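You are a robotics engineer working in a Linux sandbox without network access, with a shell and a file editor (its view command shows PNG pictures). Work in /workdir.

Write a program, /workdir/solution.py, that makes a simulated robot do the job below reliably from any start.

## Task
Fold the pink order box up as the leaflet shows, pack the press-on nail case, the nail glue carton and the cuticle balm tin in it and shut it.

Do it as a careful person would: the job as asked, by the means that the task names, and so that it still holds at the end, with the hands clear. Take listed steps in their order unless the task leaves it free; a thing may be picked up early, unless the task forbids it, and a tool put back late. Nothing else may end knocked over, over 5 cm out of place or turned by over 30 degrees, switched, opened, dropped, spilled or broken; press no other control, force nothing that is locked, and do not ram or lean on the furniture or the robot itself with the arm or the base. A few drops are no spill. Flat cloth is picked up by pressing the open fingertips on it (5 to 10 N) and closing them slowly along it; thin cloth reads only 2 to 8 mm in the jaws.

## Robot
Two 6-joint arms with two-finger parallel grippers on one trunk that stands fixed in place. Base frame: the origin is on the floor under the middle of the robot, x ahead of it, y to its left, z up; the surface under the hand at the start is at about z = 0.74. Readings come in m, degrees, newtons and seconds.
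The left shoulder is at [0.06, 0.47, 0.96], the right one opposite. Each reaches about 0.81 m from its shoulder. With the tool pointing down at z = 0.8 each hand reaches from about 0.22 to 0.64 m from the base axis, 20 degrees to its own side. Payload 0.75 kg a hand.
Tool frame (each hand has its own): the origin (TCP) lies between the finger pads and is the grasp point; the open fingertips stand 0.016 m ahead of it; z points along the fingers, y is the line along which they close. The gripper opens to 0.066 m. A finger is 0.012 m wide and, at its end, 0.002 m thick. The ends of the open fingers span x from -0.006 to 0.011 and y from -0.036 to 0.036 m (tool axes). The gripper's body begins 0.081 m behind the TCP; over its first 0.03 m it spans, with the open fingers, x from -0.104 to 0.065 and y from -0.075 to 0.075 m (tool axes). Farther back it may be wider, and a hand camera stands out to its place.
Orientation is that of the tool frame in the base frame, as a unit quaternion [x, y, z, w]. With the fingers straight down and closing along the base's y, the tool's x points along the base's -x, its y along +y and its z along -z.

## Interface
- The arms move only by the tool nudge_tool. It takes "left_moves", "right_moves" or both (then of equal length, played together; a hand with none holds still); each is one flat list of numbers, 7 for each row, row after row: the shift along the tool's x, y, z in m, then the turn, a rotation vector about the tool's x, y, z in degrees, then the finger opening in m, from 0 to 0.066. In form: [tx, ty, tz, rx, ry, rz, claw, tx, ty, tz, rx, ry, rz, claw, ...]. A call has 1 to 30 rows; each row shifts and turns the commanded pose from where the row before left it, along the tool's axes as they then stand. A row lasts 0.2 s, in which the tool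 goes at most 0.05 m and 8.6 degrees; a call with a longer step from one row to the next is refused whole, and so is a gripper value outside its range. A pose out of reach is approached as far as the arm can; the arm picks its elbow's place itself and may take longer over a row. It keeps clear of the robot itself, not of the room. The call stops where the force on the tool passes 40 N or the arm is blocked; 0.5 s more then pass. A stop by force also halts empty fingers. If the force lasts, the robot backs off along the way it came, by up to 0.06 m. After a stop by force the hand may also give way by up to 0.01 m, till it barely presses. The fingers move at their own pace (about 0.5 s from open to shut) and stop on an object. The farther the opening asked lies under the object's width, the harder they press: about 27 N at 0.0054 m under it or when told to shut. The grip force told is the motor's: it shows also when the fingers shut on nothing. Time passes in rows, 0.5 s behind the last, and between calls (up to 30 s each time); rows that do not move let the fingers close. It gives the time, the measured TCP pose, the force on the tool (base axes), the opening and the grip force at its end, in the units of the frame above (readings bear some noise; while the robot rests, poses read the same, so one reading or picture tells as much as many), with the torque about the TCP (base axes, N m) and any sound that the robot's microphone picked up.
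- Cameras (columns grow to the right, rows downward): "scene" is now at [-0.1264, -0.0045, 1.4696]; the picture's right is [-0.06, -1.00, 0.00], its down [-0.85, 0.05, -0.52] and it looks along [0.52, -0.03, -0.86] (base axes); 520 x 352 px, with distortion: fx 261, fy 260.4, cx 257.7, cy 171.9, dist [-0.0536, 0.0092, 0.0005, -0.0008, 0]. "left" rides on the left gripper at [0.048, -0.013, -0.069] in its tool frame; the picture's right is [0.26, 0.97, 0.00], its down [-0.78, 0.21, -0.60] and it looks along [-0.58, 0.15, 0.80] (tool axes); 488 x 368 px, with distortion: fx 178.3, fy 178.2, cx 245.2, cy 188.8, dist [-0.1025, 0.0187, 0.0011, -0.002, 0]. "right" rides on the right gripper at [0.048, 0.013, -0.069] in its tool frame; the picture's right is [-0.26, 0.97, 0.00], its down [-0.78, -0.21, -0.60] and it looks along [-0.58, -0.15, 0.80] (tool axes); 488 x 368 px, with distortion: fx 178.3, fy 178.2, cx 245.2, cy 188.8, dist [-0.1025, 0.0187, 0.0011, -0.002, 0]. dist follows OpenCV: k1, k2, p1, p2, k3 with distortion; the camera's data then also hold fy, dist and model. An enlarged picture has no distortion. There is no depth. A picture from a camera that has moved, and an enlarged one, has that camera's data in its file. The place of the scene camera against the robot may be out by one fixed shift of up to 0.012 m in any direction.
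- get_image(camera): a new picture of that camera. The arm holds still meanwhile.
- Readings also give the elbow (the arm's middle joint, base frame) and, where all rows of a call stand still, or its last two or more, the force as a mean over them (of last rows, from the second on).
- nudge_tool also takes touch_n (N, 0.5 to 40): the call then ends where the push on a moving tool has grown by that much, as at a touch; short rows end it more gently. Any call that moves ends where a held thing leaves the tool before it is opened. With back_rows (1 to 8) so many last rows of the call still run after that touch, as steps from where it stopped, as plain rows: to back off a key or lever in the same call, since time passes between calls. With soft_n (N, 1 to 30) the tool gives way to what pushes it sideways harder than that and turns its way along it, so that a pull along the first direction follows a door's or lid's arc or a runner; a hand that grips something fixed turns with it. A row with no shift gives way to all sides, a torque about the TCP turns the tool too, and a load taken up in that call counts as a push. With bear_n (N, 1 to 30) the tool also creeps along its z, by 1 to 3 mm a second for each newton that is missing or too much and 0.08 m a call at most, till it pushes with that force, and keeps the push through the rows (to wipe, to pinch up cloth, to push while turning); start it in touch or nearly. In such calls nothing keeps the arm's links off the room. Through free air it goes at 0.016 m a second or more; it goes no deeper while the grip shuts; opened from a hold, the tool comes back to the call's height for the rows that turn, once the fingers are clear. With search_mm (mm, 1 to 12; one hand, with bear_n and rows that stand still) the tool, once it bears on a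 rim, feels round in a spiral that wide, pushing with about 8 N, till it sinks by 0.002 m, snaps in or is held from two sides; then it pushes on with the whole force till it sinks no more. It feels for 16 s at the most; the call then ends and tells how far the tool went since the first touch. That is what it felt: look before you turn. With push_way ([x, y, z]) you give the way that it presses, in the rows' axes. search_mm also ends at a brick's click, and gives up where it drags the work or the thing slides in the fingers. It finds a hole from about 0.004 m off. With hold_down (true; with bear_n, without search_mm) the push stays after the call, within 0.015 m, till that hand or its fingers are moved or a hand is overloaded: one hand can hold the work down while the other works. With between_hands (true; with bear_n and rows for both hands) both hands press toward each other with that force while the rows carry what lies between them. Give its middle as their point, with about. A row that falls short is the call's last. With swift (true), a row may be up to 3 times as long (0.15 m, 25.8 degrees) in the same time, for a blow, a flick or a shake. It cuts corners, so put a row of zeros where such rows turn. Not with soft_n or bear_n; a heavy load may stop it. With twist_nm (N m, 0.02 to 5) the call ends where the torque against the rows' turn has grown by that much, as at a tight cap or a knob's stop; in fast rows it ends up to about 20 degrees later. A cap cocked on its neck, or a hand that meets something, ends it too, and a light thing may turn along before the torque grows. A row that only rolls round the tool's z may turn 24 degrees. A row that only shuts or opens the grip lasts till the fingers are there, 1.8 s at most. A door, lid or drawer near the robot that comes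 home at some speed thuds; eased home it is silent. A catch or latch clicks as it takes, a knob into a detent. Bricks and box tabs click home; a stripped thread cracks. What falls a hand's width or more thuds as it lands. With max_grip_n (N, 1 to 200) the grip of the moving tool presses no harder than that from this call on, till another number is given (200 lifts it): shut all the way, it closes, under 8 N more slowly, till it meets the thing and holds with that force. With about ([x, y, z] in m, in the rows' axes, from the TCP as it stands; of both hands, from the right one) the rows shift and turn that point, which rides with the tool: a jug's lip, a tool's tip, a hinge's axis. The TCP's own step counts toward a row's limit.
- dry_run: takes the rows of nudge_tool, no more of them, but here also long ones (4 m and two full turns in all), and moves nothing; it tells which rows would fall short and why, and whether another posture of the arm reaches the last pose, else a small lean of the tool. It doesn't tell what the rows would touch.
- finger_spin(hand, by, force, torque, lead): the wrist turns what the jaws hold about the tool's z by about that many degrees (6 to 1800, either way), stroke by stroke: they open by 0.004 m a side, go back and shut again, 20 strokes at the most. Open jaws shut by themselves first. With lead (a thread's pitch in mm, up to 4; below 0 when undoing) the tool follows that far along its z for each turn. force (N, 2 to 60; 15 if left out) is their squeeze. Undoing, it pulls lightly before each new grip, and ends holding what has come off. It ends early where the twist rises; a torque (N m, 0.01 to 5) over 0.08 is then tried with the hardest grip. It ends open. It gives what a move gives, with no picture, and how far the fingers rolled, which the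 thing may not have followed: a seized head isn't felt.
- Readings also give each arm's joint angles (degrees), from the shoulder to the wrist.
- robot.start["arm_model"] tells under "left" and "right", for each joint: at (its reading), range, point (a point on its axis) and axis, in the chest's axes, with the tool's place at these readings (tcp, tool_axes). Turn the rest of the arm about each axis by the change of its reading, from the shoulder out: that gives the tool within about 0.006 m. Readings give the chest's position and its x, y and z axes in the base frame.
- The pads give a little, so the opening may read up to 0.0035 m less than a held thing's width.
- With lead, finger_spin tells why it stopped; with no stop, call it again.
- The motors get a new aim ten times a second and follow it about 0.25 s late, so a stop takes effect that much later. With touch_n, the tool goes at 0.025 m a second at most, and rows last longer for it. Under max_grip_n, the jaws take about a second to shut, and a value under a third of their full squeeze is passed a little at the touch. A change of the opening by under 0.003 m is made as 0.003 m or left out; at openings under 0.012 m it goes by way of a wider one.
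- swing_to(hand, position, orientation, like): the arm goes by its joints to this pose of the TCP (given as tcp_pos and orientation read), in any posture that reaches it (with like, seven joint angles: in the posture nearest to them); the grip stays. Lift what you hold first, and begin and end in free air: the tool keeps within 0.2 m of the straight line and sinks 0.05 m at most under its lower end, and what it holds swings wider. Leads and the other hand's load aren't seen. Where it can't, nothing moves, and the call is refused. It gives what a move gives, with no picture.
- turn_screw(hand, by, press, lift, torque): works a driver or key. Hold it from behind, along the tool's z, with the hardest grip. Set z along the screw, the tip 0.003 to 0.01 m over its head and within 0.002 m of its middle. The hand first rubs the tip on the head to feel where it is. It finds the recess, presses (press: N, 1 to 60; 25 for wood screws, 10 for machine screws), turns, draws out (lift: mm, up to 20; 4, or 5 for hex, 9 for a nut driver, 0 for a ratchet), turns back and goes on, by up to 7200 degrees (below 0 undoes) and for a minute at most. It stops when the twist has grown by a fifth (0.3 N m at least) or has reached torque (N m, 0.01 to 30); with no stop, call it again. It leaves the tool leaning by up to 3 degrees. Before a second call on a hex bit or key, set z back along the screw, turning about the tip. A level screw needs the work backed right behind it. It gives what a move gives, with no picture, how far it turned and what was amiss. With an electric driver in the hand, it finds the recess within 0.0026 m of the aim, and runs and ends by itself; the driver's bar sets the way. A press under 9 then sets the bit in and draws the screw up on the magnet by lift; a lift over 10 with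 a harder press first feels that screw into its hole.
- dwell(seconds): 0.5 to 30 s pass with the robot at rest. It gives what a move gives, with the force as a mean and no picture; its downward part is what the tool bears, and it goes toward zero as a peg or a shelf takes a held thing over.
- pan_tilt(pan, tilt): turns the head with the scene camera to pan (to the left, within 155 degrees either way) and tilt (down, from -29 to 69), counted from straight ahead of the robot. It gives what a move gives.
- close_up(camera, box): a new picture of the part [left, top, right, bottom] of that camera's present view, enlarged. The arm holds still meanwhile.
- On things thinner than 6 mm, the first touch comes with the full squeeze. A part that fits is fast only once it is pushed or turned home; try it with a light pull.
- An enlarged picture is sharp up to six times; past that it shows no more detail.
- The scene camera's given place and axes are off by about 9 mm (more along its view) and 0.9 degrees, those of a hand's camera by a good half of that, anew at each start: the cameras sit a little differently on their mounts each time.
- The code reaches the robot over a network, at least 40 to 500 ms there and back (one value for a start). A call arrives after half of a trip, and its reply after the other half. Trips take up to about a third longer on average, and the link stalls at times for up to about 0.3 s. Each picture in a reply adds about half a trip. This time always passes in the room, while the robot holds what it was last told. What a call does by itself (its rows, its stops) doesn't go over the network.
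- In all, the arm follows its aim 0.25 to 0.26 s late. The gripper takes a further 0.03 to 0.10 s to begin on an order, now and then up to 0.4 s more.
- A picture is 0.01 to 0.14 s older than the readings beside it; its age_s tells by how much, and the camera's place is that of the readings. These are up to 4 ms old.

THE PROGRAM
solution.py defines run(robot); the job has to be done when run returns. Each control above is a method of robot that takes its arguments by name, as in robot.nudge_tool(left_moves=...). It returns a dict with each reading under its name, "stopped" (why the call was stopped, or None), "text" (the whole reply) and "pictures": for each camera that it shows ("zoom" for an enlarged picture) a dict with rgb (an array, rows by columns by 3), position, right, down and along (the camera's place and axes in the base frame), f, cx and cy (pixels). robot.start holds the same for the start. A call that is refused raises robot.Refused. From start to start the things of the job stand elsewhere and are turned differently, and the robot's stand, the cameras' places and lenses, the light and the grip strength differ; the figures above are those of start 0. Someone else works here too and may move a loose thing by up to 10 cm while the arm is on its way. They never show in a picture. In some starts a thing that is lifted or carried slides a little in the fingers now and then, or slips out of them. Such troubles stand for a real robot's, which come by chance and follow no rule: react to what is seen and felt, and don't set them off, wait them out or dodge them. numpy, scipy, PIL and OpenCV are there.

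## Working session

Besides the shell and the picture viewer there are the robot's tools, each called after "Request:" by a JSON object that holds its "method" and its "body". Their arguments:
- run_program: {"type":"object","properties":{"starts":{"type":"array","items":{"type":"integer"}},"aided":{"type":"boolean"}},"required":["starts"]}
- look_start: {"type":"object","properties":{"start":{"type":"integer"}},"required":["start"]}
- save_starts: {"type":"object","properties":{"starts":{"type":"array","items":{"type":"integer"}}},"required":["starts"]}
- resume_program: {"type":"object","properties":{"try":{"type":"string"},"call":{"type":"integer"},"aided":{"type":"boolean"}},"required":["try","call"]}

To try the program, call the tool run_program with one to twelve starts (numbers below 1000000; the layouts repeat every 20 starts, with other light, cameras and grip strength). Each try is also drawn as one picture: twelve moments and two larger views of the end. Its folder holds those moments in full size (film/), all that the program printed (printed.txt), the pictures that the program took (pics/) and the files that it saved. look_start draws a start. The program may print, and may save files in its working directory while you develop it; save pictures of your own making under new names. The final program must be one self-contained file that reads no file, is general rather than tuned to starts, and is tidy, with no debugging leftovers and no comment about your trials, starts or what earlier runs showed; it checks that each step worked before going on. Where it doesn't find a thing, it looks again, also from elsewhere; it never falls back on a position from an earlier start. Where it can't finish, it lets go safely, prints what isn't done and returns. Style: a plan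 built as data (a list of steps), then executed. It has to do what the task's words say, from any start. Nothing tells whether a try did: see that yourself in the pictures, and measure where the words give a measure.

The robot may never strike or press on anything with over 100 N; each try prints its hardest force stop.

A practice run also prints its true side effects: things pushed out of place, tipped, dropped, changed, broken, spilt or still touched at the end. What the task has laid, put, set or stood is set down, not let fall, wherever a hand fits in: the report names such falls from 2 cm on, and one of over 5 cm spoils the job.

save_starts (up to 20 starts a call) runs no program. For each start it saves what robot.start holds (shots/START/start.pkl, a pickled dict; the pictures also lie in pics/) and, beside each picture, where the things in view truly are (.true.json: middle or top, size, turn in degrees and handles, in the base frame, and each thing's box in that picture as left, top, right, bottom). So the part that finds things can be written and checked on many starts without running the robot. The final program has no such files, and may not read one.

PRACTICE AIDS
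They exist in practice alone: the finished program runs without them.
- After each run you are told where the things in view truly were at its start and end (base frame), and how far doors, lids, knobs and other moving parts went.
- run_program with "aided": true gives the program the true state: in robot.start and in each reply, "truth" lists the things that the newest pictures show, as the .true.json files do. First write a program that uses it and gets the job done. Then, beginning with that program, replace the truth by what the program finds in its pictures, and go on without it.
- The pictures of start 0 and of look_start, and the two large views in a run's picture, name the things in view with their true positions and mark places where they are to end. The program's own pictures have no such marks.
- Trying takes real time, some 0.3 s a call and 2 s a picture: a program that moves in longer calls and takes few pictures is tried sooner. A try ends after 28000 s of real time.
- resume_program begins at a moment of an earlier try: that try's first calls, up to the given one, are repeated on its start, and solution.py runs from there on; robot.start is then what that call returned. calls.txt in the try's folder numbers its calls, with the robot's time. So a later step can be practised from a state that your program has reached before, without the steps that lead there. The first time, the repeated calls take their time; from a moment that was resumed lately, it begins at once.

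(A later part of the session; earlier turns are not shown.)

```bash
cd /workdir && sed -n 1,290p dev/debug.py
```

```text
# ---- development aids
import pickle, base64, zlib
DEBUG = True
np.set_printoptions(precision=2, suppress=True, linewidth=170)
class Spy:
    def __init__(self, robot, n=0):
        self._r, self.n, self.start, self.Refused, self.truth = robot, n, robot.start, robot.Refused, {}; self.said = {}
    def __getattr__(self, name):
        f = getattr(self._r, name)
        def call(**kw):
            r = f(**kw); self.n += 1
            for t in r.get('truth', []) if r.get('pictures') else []: self.truth[t['name']] = dict(t, n=self.n)
            extra = [l for l in r['text'].split('\n') if not l.startswith(('left_', 'right_', 'chest', 'head', 'time_s', 'taken', 'stops so far', 'hardest press')) and 'joints allow' not in l]
            if extra and name not in ('close_up', 'get_image'): print('   #', self.n, extra)
            return r
        return call
    def told(self):
        out = []
        for k, t in self.truth.items():
            if t['n'] != self.n: continue
            if k == 'pink order box':
                v = f"box {t['centre']} {t['yaw']} tilt {t['tilt']}"
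                if v != self.said.get(k): out.append(v); self.said[k] = v
            elif 'now' in t and abs(t['now'] - self.said.get(k, 0)) > 0.5: out.append(f"{k[15:]} {t['now']}"); self.said[k] = t['now']
        return '; '.join(out)
def checkpoint(job, label):
    robot = job.rig.robot; job.rig.robot = None; reply = job.rig.reply; job.rig.reply = None
    open(f'ck_{robot.n}.pkl', 'wb').write(pickle.dumps(flat(job)))
    job.rig.robot = robot; job.rig.reply = reply
    print('CHECKPOINT', label, 'call', robot.n)
def flat(o):
    if type(o).__module__ not in ('builtins', 'numpy') and hasattr(o, '__dict__'): return ('@', type(o).__name__, flat(o.__dict__))
    if isinstance(o, dict): return {k: flat(v) for k, v in o.items()}
    if isinstance(o, list): return [flat(v) for v in o]
    return o
def unflat(o):
    if isinstance(o, tuple) and len(o) == 3 and isinstance(o[0], str) and o[0] == '@':
        x = object.__new__(globals()[o[1]]); x.__dict__.update(unflat(o[2])); return x
    if isinstance(o, dict): return {k: unflat(v) for k, v in o.items()}
    if isinstance(o, list): return [unflat(v) for v in o]
    return o
def restore(robot):
    job = unflat(pickle.loads(zlib.decompress(base64.b64decode(SAVED))))
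    job.rig.robot = Spy(robot, SAVED_CALL); job.rig.reply = robot.start
    for a in job.rig.arms.values():
        if not hasattr(a, 'push'): a.push = np.zeros(3)
        if not hasattr(a, 'tip'): a.tip = np.array([4.0, 0, 15])
        if a.sag[2] < 0: a.sag = JOINT_SAG.copy()
    return job
def tipoff(side, o): return np.array([4, side * (o / 2 + 0.6), 15.5])
class X:
    def __init__(s, job): s.job = job; s.rig = job.rig; s.side = {'left': 0, 'right': 0}; s.R = {}
    def T(s, h, P, R=None, side=None, o=None):
        a = s.rig.arms[h]; o = a.opening if o is None else o
        R = s.R[h] = (inverse(s.job.box) @ a.target)[:3, :3] if R is None else R
        if side == 'low': side = -1 if R[2, 1] > 0 else 1
        if side is not None: s.side[h] = side
        return s.job.box @ pose(np.array(P, float) - R @ tipoff(s.side[h], o), R)
    def tell(s, h, P=None):
        a = s.rig.arms[h]; M = inverse(s.job.box) @ a.tool; B = s.job.box[:3, :3]
        print(h[0], '' if P is None else np.round(P, 1), 'is', carry(M, tipoff(s.side[h], a.gap)).round(1), 'rot', (B.T @ turn_of(a.tool[:3, :3] @ a.target[:3, :3].T)).round(1), 'F', (B.T @ a.force).round(1), 'gap %.1f' % a.gap)
    def hop(s, h, P, R=None, side=None, o=None):
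        s.job.hop(h, s.T(h, P, R, side, o), o); s.tell(h, P)
    def go(s, h, P, R=None, side=None, o=None, speed=60, settle=0, quiet=0, F=None, **kw):
        if F is not None: kw['push'] = s.job.box[:3, :3] @ np.array(F, float)
        s.rig.move(h, [s.T(h, P, R, side, o)], o, speed=speed, **kw)
        if settle: s.rig.settle(h)
        if not quiet: s.tell(h, P)
    def see(s, cam='scene', pts=None):
        if cam == 'scene': p = s.job.zoom_on(carry(s.job.box, pts if pts is not None else [(x, y, z) for x in (-130, 130) for y in (-130, 130) for z in (0, 50)]))
        else: p = s.job.hand_picture(cam)
        print('   SEE', s.rig.robot.n, cam, s.rig.robot.told()); return p

def jac(a, q):
    T = a.fk(q); J = []
    for e in np.eye(6):
        D = a.fk(q + 0.01 * e); J.append(np.r_[(D[:3, 3] - T[:3, 3]) / 1000, np.radians(turn_of(D[:3, :3] @ T[:3, :3].T))] / np.radians(0.01))
    return np.array(J).T
def torques(a): return jac(a, a.q).T @ np.r_[a.force, a.moment]
TRUE_PTS = {'front': ('front wall', (0, -66.6), (0, -90.1)), 'top': ('wall top', (0, -113.6), (0, -117.1)), 'inner': ('inner wall', (0, -120.4), (0, -143.6)),
            'back': ('back wall', (0, 66.6), (0, 90.2)), 'lid': ('lid', (0, 113.7), (0, 175.2)), 'flap': ('lid flap', (0, 236.5), (0, 255.7))}
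for _h, _s in (('left', -1), ('right', 1)):
    TRUE_PTS.update({_h + ' side': (_h + ' side', (_s * 81.5, 0), (_s * 105.1, 0)), _h + ' front ear': (_h + ' front ear', (_s * 105.8, -63.2), (_s * 105, -92.5)),
                     _h + ' back ear': (_h + ' back ear', (_s * 105.8, 63.2), (_s * 105, 89.8)), _h + ' wing': (_h + ' lid wing', (_s * 77, 175.3), None)})
def true_state(truth, n=None, angles=None):
    """place (truth frame) and angles from the newest truth"""
    angles = dict(angles or {}); P, W = [], []
    for k, (nm, piv, cen) in TRUE_PTS.items():
        t = truth.get('pink order box ' + nm)
        if t and (n is None or t['n'] == n): angles[k] = t['now']
    poses = panel_poses(angles)
    for k, (nm, piv, cen) in TRUE_PTS.items():
        t = truth.get('pink order box ' + nm)
        if t and (n is None or t['n'] == n):
            P.append(carry(poses[k], [*piv, 1.5])); W.append(t['pivot'])
            if cen: P.append(carry(poses[k], [*cen, 1.5])); W.append(t['centre'])
    if len(P) < 4: return None, angles
    P, W = np.array(P)[:, :2], np.array(W)[:, :2] * 1000
    p, w = P - P.mean(0), W - W.mean(0)
    yaw = np.degrees(np.arctan2(np.sum(p[:, 0] * w[:, 1] - p[:, 1] * w[:, 0]), np.sum(p * w)))
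    return np.r_[W.mean(0) - rot_z(yaw)[:2, :2] @ P.mean(0), yaw], angles
def sync(job):
    r = job.rig.robot; place, job.angles = true_state(r.truth, r.n, job.angles)
    if place is None: return
    if not hasattr(job, 'D'): job.D = job.box @ inverse(on_table(*place)); print('D', job.place - place)
    B = job.D @ on_table(*place); new = np.r_[B[:2, 3], np.degrees(np.arctan2(B[1, 0], B[0, 0]))]
    new[2] = job.place[2] + wrap(new[2] - job.place[2])
    print('   moved', carry(inverse(job.box), B[:3, 3])[:2].round(1), round(new[2] - job.place[2], 1), 'now', new.round(1)); job.place = new
def AT(job, P, R, side, o):
    return job.box @ pose(np.array(P, float) - R @ lowtip(R, side, o), R)
def lowtip(R, side, o): return np.array([4 - np.clip(R[2, 0] * 100, -5, 5), side * (o / 2 + 0.6), 15.5])
def best_spin(job, h, poses):
    """poses: list of (P, R at spin variant 0 [tool +y from A to B], o); returns flip"""
    a = job.rig.arms[h]; sc = []
    for flip in (0, 1):
        Ts = [AT(job, P, R @ rot_z(180 * flip), 1 if flip else -1, o) for P, R, o in poses]
        sc.append((min(a.slack(a.joints_for(T)) for T in Ts), min(plate_gap(carry(T, hand_points(p[2]))) for T, p in zip(Ts, poses)), min(carry(T, GRIPPER_BODY)[:, 2].min() for T in Ts) - TABLE_Z))
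    return int(np.argmax([min(s[0], s[1], s[2] - 20) for s in sc]))
def jaws(heading, roll=0.0, pitch=0.0):
    """tool +y (A to B) along heading, fingers down; roll lifts B"""
    return rot_z(heading) @ rot_y(-roll) @ rot_x(pitch) @ np.array([[0, 1, 0], [1, 0, 0], [0, 0, -1.0]])
class Op:
    def __init__(s, job, h, poses, flip=None):
        s.job, s.h, s.a, s.rig = job, h, job.rig.arms[h], job.rig
        f = best_spin(job, h, poses); s.flip = f if flip is None else flip; s.side = 1 if s.flip else -1
    def T(s, P, R, o): return AT(s.job, P, R @ rot_z(180 * s.flip), s.side, o)
    def tell(s, tag=''):
        a = s.a; M = inverse(s.job.box) @ a.tool; B = s.job.box[:3, :3]
        s.at = carry(M, lowtip(M, s.side, a.gap))
        if tag: print(' ', tag, s.at.round(1), 'err', (B.T @ (a.tool[:3, 3] - a.target[:3, 3])).round(1), 'F', (B.T @ a.force).round(0), 'gap %.1f' % a.gap)
    def hop(s, P, R, o): s.job.hop(s.h, s.T(P, R, o), o); s.rig.settle(s.h); s.tell()
    def go(s, poses, F=None, speed=60, tag='', settle=0, **kw):
        """poses (P, R, o[, told opening])"""
        a = s.a; track = []; goal, push, op = a.goal, a.push, a.opening
        for k, p in enumerate(poses):
            f = p[3] if len(p) > 3 and np.ndim(p[3]) else F; told = p[-1] if np.ndim(p[-1]) == 0 else p[2]
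            t = s.rig.track(s.h, [s.T(*p[:3])], None, speed, push=None if f is None else s.job.box[:3, :3] @ np.array(f, float))
            track += [(q, a.opening + (told - a.opening) * (j + 1) / len(t), f) for j, (q, _, f) in enumerate(t)]
            a.goal, a.opening, a.push = track[-1]
        a.goal, a.push, a.opening = goal, push, op
        a.tip = tipoff(s.side, poses[0][2])
        ok = s.rig.play({s.h: track}, **kw)
        if settle: s.rig.settle(s.h)
        s.tell(tag); return ok
def look(job, cam='scene', update=True):
    X(job).see(cam, [(x, y, z) for x in (-130, 130) for y in (-130, 260) for z in (0, 150)])
    if update: sync(job)
def drag_flat(job, h, at, heading, places, force=12):
    a = job.rig.arms[h]; R = jaws(heading); P = np.r_[at, 3.0] - 33 * R[:, 1]
    op = Op(job, h, [(P, R, 66)]); op.hop(P + [0, 0, 60], R, 66); op.go([(P + [0, 0, 8], R, 66)], settle=1)
    op.go([(P, R, 66)], F=[0, 0, -force], speed=30, tag='down')
    local = inverse(job.box) @ a.target
    job.rig.move(h, [on_table(*p) @ local for p in places], speed=60, rest=1); job.place = np.array(places[-1], float); op.tell('dragged')
    op.go([(P, R, 66)], F=[0, 0, 0]); op.go([(P + [0, 0, 60], R, 66)])
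def pick(job, h, maker, pitches=(0, 8, -8, 15, -15, 22, -22)):
    a = job.rig.arms[h]; best = None
    for pitch in pitches:
        for flip in (0, 1):
            poses = maker(pitch); Ts = [AT(job, P, R @ rot_z(180 * flip), 1 if flip else -1, o) for P, R, o in poses]
            qs = np.array([a.joints_for(T) for T in Ts])
            sc = (min(a.slack(q) for q in qs), min(plate_gap(carry(T, hand_points(p[2]))) for T, p in zip(Ts, poses)) - 10, min(carry(T, GRIPPER_BODY)[:, 2].min() for T in Ts) - TABLE_Z - 15)
            v = min(*sc, 8) - abs(pitch) * 0.2 - 1e-3 * np.abs(qs[:, 5]).max()
            if best is None or v > best[0]: best = (v, pitch, flip, sc)
    print('   pick', best[1:3], np.round(best[3])); return best[1:3]
def radial(job, h, P):
    d = carry(job.box, P) - job.rig.arms[h].shoulder; return np.degrees(np.arctan2(d[1], d[0])) - job.place[2]
def hold(job, h, at, tilt, force=18, daz=0, spin=0):
    x = X(job); P = np.r_[at, 3.0]; R = aim(radial(job, h, P) + daz, tilt, spin); a = job.rig.arms[h]; a.tip = np.array([4.0, 0, 15])
    job.hop(h, AT(job, P + [0, 0, 70], R, 0, 0), 0.0); job.rig.move(h, [AT(job, P + [0, 0, 8], R, 0, 0)]); job.rig.settle(h)
    job.rig.move(h, [AT(job, P, R, 0, 0)], speed=30, push=[0, 0, -force], rest=1); x.tell(h)
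def unhold(job, h, up=70):
    a = job.rig.arms[h]; T = a.target
    job.rig.move(h, [T], push=[0, 0, 0]); job.rig.move(h, [pose([0, 0, up]) @ T])

UP = np.array([0, 0, 1.0])
def cs(a): return np.cos(np.radians(a)), np.sin(np.radians(a))
def away(job, h): job.hop(h, PARK[h], 66.); job.rig.anchor(h)
def carry_box(job, h, sx, places):
    heading = 90 - 90 * sx; lean = 90 - job.angles['left side' if sx < 0 else 'right side']
    mid = np.array([sx * (81.5 + 22 * np.tan(np.radians(lean))), 0, 23.0]); P = lambda o: mid - jaws(heading, -lean)[:, 1] * (o / 2 + 0.6)
    pitch, flip = pick(job, h, lambda p: [(P(36), jaws(heading, -lean, p), 36)]); R = jaws(heading, -lean, pitch)
    op = Op(job, h, [(P(36), R, 36)], flip); op.hop(P(36) + 60 * UP, R, 36); op.go([(P(36), R, 36)])
    job.rig.grip(h, 0, max_grip_n=200); op.tell('pinch')
    local = pose([0, 0, 3]) @ inverse(job.box) @ op.a.target
    job.rig.move(h, [on_table(*p) @ local for p in [job.place] + places], speed=60, rest=1); job.place = np.array(places[-1], float); job.rig.settle(h)
    job.rig.grip(h, 36); op.go([(P(36) + 60 * UP, R, 36)])
def peek(job, h):
    look(job, h, False); job.angles = true_state(job.rig.robot.truth, job.rig.robot.n, job.angles)[1]
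def lift_and_sweep(job, h, name, at, heading, L, k, top, wait, tilt=10, pitches=(0, 8, -8, 15, -15, 22, -22), preload=9):
    u = rot_z(heading)[:, 0]; C = np.r_[at, 1.5]; r = L - 10
    rad = lambda th: u * cs(th)[0] + UP * cs(th)[1]; tan = lambda th: rad(th + 90)
    pitch, flip = pick(job, h, lambda p: [(P, jaws(heading + 180, t, p), o) for P, t, o in ((C + (L + 8) * u, 2.4, 66), (C + r * UP, tilt, 40), (C + r * rad(top), tilt, 36))], pitches)
    J = lambda t: jaws(heading + 180, t, pitch); R = J(2.4); out = C + (L + 5.6) * u - 1.3 * UP
    op = Op(job, h, [(out, R, 66)], flip); op.hop(out + 60 * UP, R, 66)
    for attempt in range(4):
        op.go([(out + 8 * UP, R, 66)], settle=1)
        op.go([(out, R, 66)], F=-6 * UP, speed=30, rest=1, tag='down'); dz = (op.at - out)[2] * UP
        if job.angles[name] > 4: break
        op.go([(out - 5 * u + dz, R, 58, -preload * u - 2 * UP)], speed=30, rest=3, tag='edge', max_grip_n=200)
        op.go([(C + dz + (L + 0.6) * rad(th) - 1.2 * tan(th), R, 58, -preload * rad(th / 2) + min(th, 14 + 0.4 * (th - 14)) * k / L * tan(th)) for th in (2, 4, 7, 10, 14, 18, 22, 26, 30, 34)], rest=1, tag='lifted'); peek(job, h)
        op.go([(C + dz + (L + 0.6) * rad(th), R, 58, -3 * rad(th)) for th in (26, 18)] + [(C + dz + (L + 6) * rad(15), R, 66, 0 * UP)]); peek(job, h)
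    def way(th):
        t = np.interp(th, [20, 70], [2.4, tilt]); psi = min(t + 5.7, 90 - th); edge = C + L * rad(th) - 2 * tan(th); d = min(10, (edge[2] - 1.5) / max(cs(psi)[0], 0.1))
        return edge - d * rad(90 - psi) + dz, J(t), float(np.interp(th, [45, 90], [58, 36]))
    force = lambda th: (8 + 0.4 * th) * k / np.interp(th, [60, 85], [L, r]) * tan(th) - np.interp(th, [30, 60], [7, 0]) * rad(th)
    th0 = job.angles[name]
    op.go([(*way(th0), -7 * u)], rest=2, tag='under', speed=30)
    op.go([(*way(th), force(th)) for th in np.linspace(th0 + 4, top, 26)], rest=2, tag='swept'); peek(job, h)
    if wait: job.rig.read(job.rig.robot.dwell(seconds=wait)); op.tell('held'); peek(job, h)
    op.go([(*way(th)[:2], 36, 0 * UP) for th in np.arange(top - 10, 0.6 * top - 25, -10)]); op.go([(op.at + 10 * u + 60 * UP, J(tilt), 36)]); peek(job, h)
def fold_ear(job, h, sx, sy, top=160, wait=10, pitches=(0, 8, -8, 15, -15, 22, -22), z=24):
    heading = 90 - 90 * sx; r = 36; C = np.array([sx * 81.5, sy * 63.2, z]); x, y = np.array([sx, 0, 0.]), np.array([0, sy, 0.])
    def way(th, R):
        c, s = cs(th); along, normal = c * y - s * x, s * y + c * x
        depth = (47 - z) / -R[2, 2]; pts = np.array([(4 + a * (5 + 0.31 * d), -(b * (1.4 + 0.31 * d) + 0.1 * d - 0.6), -d) for a in (-1, 1) for b in (0, 1) for d in (0, depth)]) - lowtip(R, -1, 0) * [1, 0, 0]
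        P = C + r * along + normal * (1.5 + np.max(-(pts @ R.T) @ normal))
        return P, R, float(np.clip(83 + np.interp(th, [60, 100], [12, 0]) - P @ x, 0, 66))
    pitch, flip = pick(job, h, lambda p: [way(th, jaws(heading, 0, p)) for th in (0, 90, top)], pitches); R = jaws(heading, 0, pitch)
    start = way(0, R)[0] + 18 * x
    op = Op(job, h, [(start, R, 0)], flip); op.hop(start + 55 * UP, R, 0); op.go([(start, R, 0)])
    op.go([way(th, R) for th in np.arange(0, 101, 8)], tag='100', max_grip_n=200); look(job, h, False)
    op.go([way(th, R) for th in np.linspace(105, top, 10)], tag='top', rest=2); look(job, h, False)
    if wait: job.rig.robot.dwell(seconds=wait)
    op.go([way(th, R) for th in np.linspace(top - 10, 75, 9)]); P, _, o = way(75, R); op.go([(P + 4 * y + 55 * UP, R, o)])
def run_poses(job, h, poses, speed=60, tag='', settle=0, **kw):
    rig = job.rig; a = rig.arms[h]; B = job.box[:3, :3]
    ok = rig.play({h: rig.track(h, [(job.box @ p[0], p[1], B @ np.array(p[2], float) if len(p) > 2 else a.push) for p in poses], speed)}, **kw)
    if settle: rig.settle(h)
    if tag: print(' ', tag, 'err', (B.T @ (a.tool[:3, 3] - a.target[:3, 3])).round(1), 'rot', (B.T @ turn_of(a.tool[:3, :3] @ a.target[:3, :3].T)).round(1), 'F', (B.T @ a.force).round(0), 'gap %.1f' % a.gap)
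    return ok
def score(job, h, Ts, o=30):
    a = job.rig.arms[h]; Ts = [job.box @ T for T in Ts]; qs = np.array([a.joints_for(T) for T in Ts])
    jump = np.abs(np.diff(qs, axis=0)).max() if len(qs) > 1 else 0
    return (min(a.slack(q) for q in qs) - 99 * (jump > 120), min(plate_gap(carry(T, hand_points(o))) for T in Ts))
GRIPPER_BODY = hand_points(0)[hand_points(0)[:, 2] < -60]
def raised_points(angles):
    poses = panel_poses(angles); pts = np.vstack([carry(poses[n], edge_samples(n, 10, 'c-')[0] - [0, 0, 1.5]) for n in CREASES if len(edge_samples(n, 10, 'c-')[0])])
    return pts[pts[:, 2] > 8]
def choose_hold(job, h, work, spots, states=None):
    """work: [(T in box frame, opening)] of the other hand"""
    a = job.rig.arms[h]; V = [(s, az, t, sp) for s in spots for t in (0, 10, 18, 25, 32, 38) for az in (range(0, 360, 20) if t else [0]) for sp in range(0, 360, 30)]
    Ts = np.array([pose(np.r_[s, 3.] - R @ TIP, R) for s, az, t, sp in V for R in [aim(az, t, sp)]])
    W = job.box @ Ts; slack = a.slack(a.joints_for(W)); ok = slack > 2; Ts, W, slack = Ts[ok], W[ok], slack[ok]; V = [v for v, k in zip(V, ok) if k]
    if not len(V): raise Trouble('no hold')
    other = shut_hand_gap(Ts, np.vstack([carry(T, hand_points(o, 30)) for T, o in work]))
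    walls = shut_hand_gap(Ts, np.vstack([raised_points(dict(job.angles, **s)) for s in (states or [{}])] + [[(0, 0, 999)]]))
    plate = plate_gap(carry(W, hand_points(0))); low = carry(Ts, GRIPPER_BODY)[..., 2].min(1)
    m = np.stack([2 * slack, other - 5, walls * 1.5, plate - 5, low - 10], 1); v = np.minimum(m.min(1), 25) + 0.05 * np.minimum(m, 40).sum(1) - 0.1 * np.array([x[2] for x in V])
    k = v.argmax(); print('   hold', V[k], 'slack,other,walls,plate,low', np.array([slack[k], other[k], walls[k], plate[k], low[k]]).round()); return Ts[k], v[k]
def hold_at(job, h, T, force=18):
    a = job.rig.arms[h]; a.brace = np.array([0,0,-force*1.]); a.tip = TIP; up = lambda d: pose([0, 0, d]) @ T
    job.hop(h, job.box @ up(70), 0.0); run_poses(job, h, [(up(8), 0)], speed=120, settle=1); run_poses(job, h, [(T, 0, (0, 0, -force))], speed=30, rest=1, tag='hold')
def ear_pose(sx, sy, phi, flip, up=0, s=82, r=40, z=33):
    side = 'left' if sx < 0 else 'right'; name = f"{side} {'front' if sy < 0 else 'back'} ear"
    zt = np.array([-sx, 0, 0.]); yt = np.array([0, 0, 1 - 2. * flip]); R = np.stack([np.cross(yt, zt), yt, zt], 1)
    return panel_poses({side + ' side': s, name: phi})[name] @ pose(np.array([sx * (81.5 + z + up), sy * (63.2 + r), 1.5]) - R @ [4, 0, 15], R)

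def twist_ear(job, h, sx, sy, spots, top=158, wait=10):
    g = 'left' if h == 'right' else 'right'; side = 'left' if sx < 0 else 'right'; name = f"{side} {'front' if sy < 0 else 'back'} ear"
    at = lambda p, f, up=0, s=min(87, job.angles[side + ' side']): ear_pose(sx, sy, p, f, up, s); p0, s0 = job.angles[name], job.angles[side + ' side']
    sc = [score(job, h, [at(p, f) for p in np.linspace(p0, top, 8)], 20) for f in (0, 1)]; print(name, np.round(sc))
    f = int(np.argmax([min(s[0], s[1], 15) for s in sc]))
    hold_at(job, g, choose_hold(job, g, [(at(p, f, u), 20) for p in np.linspace(p0, top, 9) for u in (0, 45)], spots)[0])
    job.rig.arms[h].tip = np.array([4., 0, 15])
    job.hop(h, job.box @ at(p0, f, 50, s0), 20.); run_poses(job, h, [(at(p0, f, 0, s0), 20)], settle=1)
    job.rig.grip(h, 0, max_grip_n=200)
    run_poses(job, h, [(at(p, f), 0) for p in np.arange(p0, top + 1, 5.5)], tag='top', rest=1)
    if wait: job.rig.robot.dwell(seconds=wait)
    run_poses(job, h, [(at(p, f), 0) for p in np.linspace(top - 5, 90, 12)]); job.rig.grip(h, 20); run_poses(job, h, [(at(90, f, 45), 20)])
    unhold(job, g); away(job, h); away(job, g); look(job)
def tip_pose(P, R, o, flip):
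    """P: tip of the finger on the -y side of R"""
    R = R @ rot_z(180 * flip); return pose(np.array(P, float) - R @ lowtip(R, 1 if flip else -1, o), R)
def choose_work(job, h, maker, pitches=(0, 8, -8, 15, -15, 22, -22)):
    best = None
    for pitch in pitches:
        for flip in (0, 1):
            W = [(tip_pose(*p[:3], flip), p[2]) for p in maker(pitch)]; a = job.rig.arms[h]
            Ts = job.box @ np.array([w[0] for w in W]); qs = a.joints_for(Ts)
            sc = (a.slack(qs).min() - 99 * (np.abs(np.diff(qs, axis=0)).max() > 120), min(plate_gap(carry(T, hand_points(w[1]))) for T, w in zip(Ts, W)))
            v = min(sc[0], sc[1], 10) - abs(pitch) * 0.2 - 1e-3 * np.abs(qs[:, 5]).max()
            if best is None or v > best[0]: best = (v, pitch, flip, sc, W)
    print('   work', best[1:3], np.round(best[3])); return best[1], best[2], best[4]
def go(job, h, flip, poses, **kw):
    job.rig.arms[h].tip = tipoff(1 if flip else -1, poses[0][2])
    return run_poses(job, h, [(tip_pose(*p[:3], flip), *p[2:]) for p in poses], **kw)
def tip_now(job, h, flip):
    a = job.rig.arms[h]; M = inverse(job.box) @ a.tool; return carry(M, lowtip(M, 1 if flip else -1, a.gap))
def friction_lift(job, h, flip, C, u, L, k, R, preload, top=34, release=True):
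```

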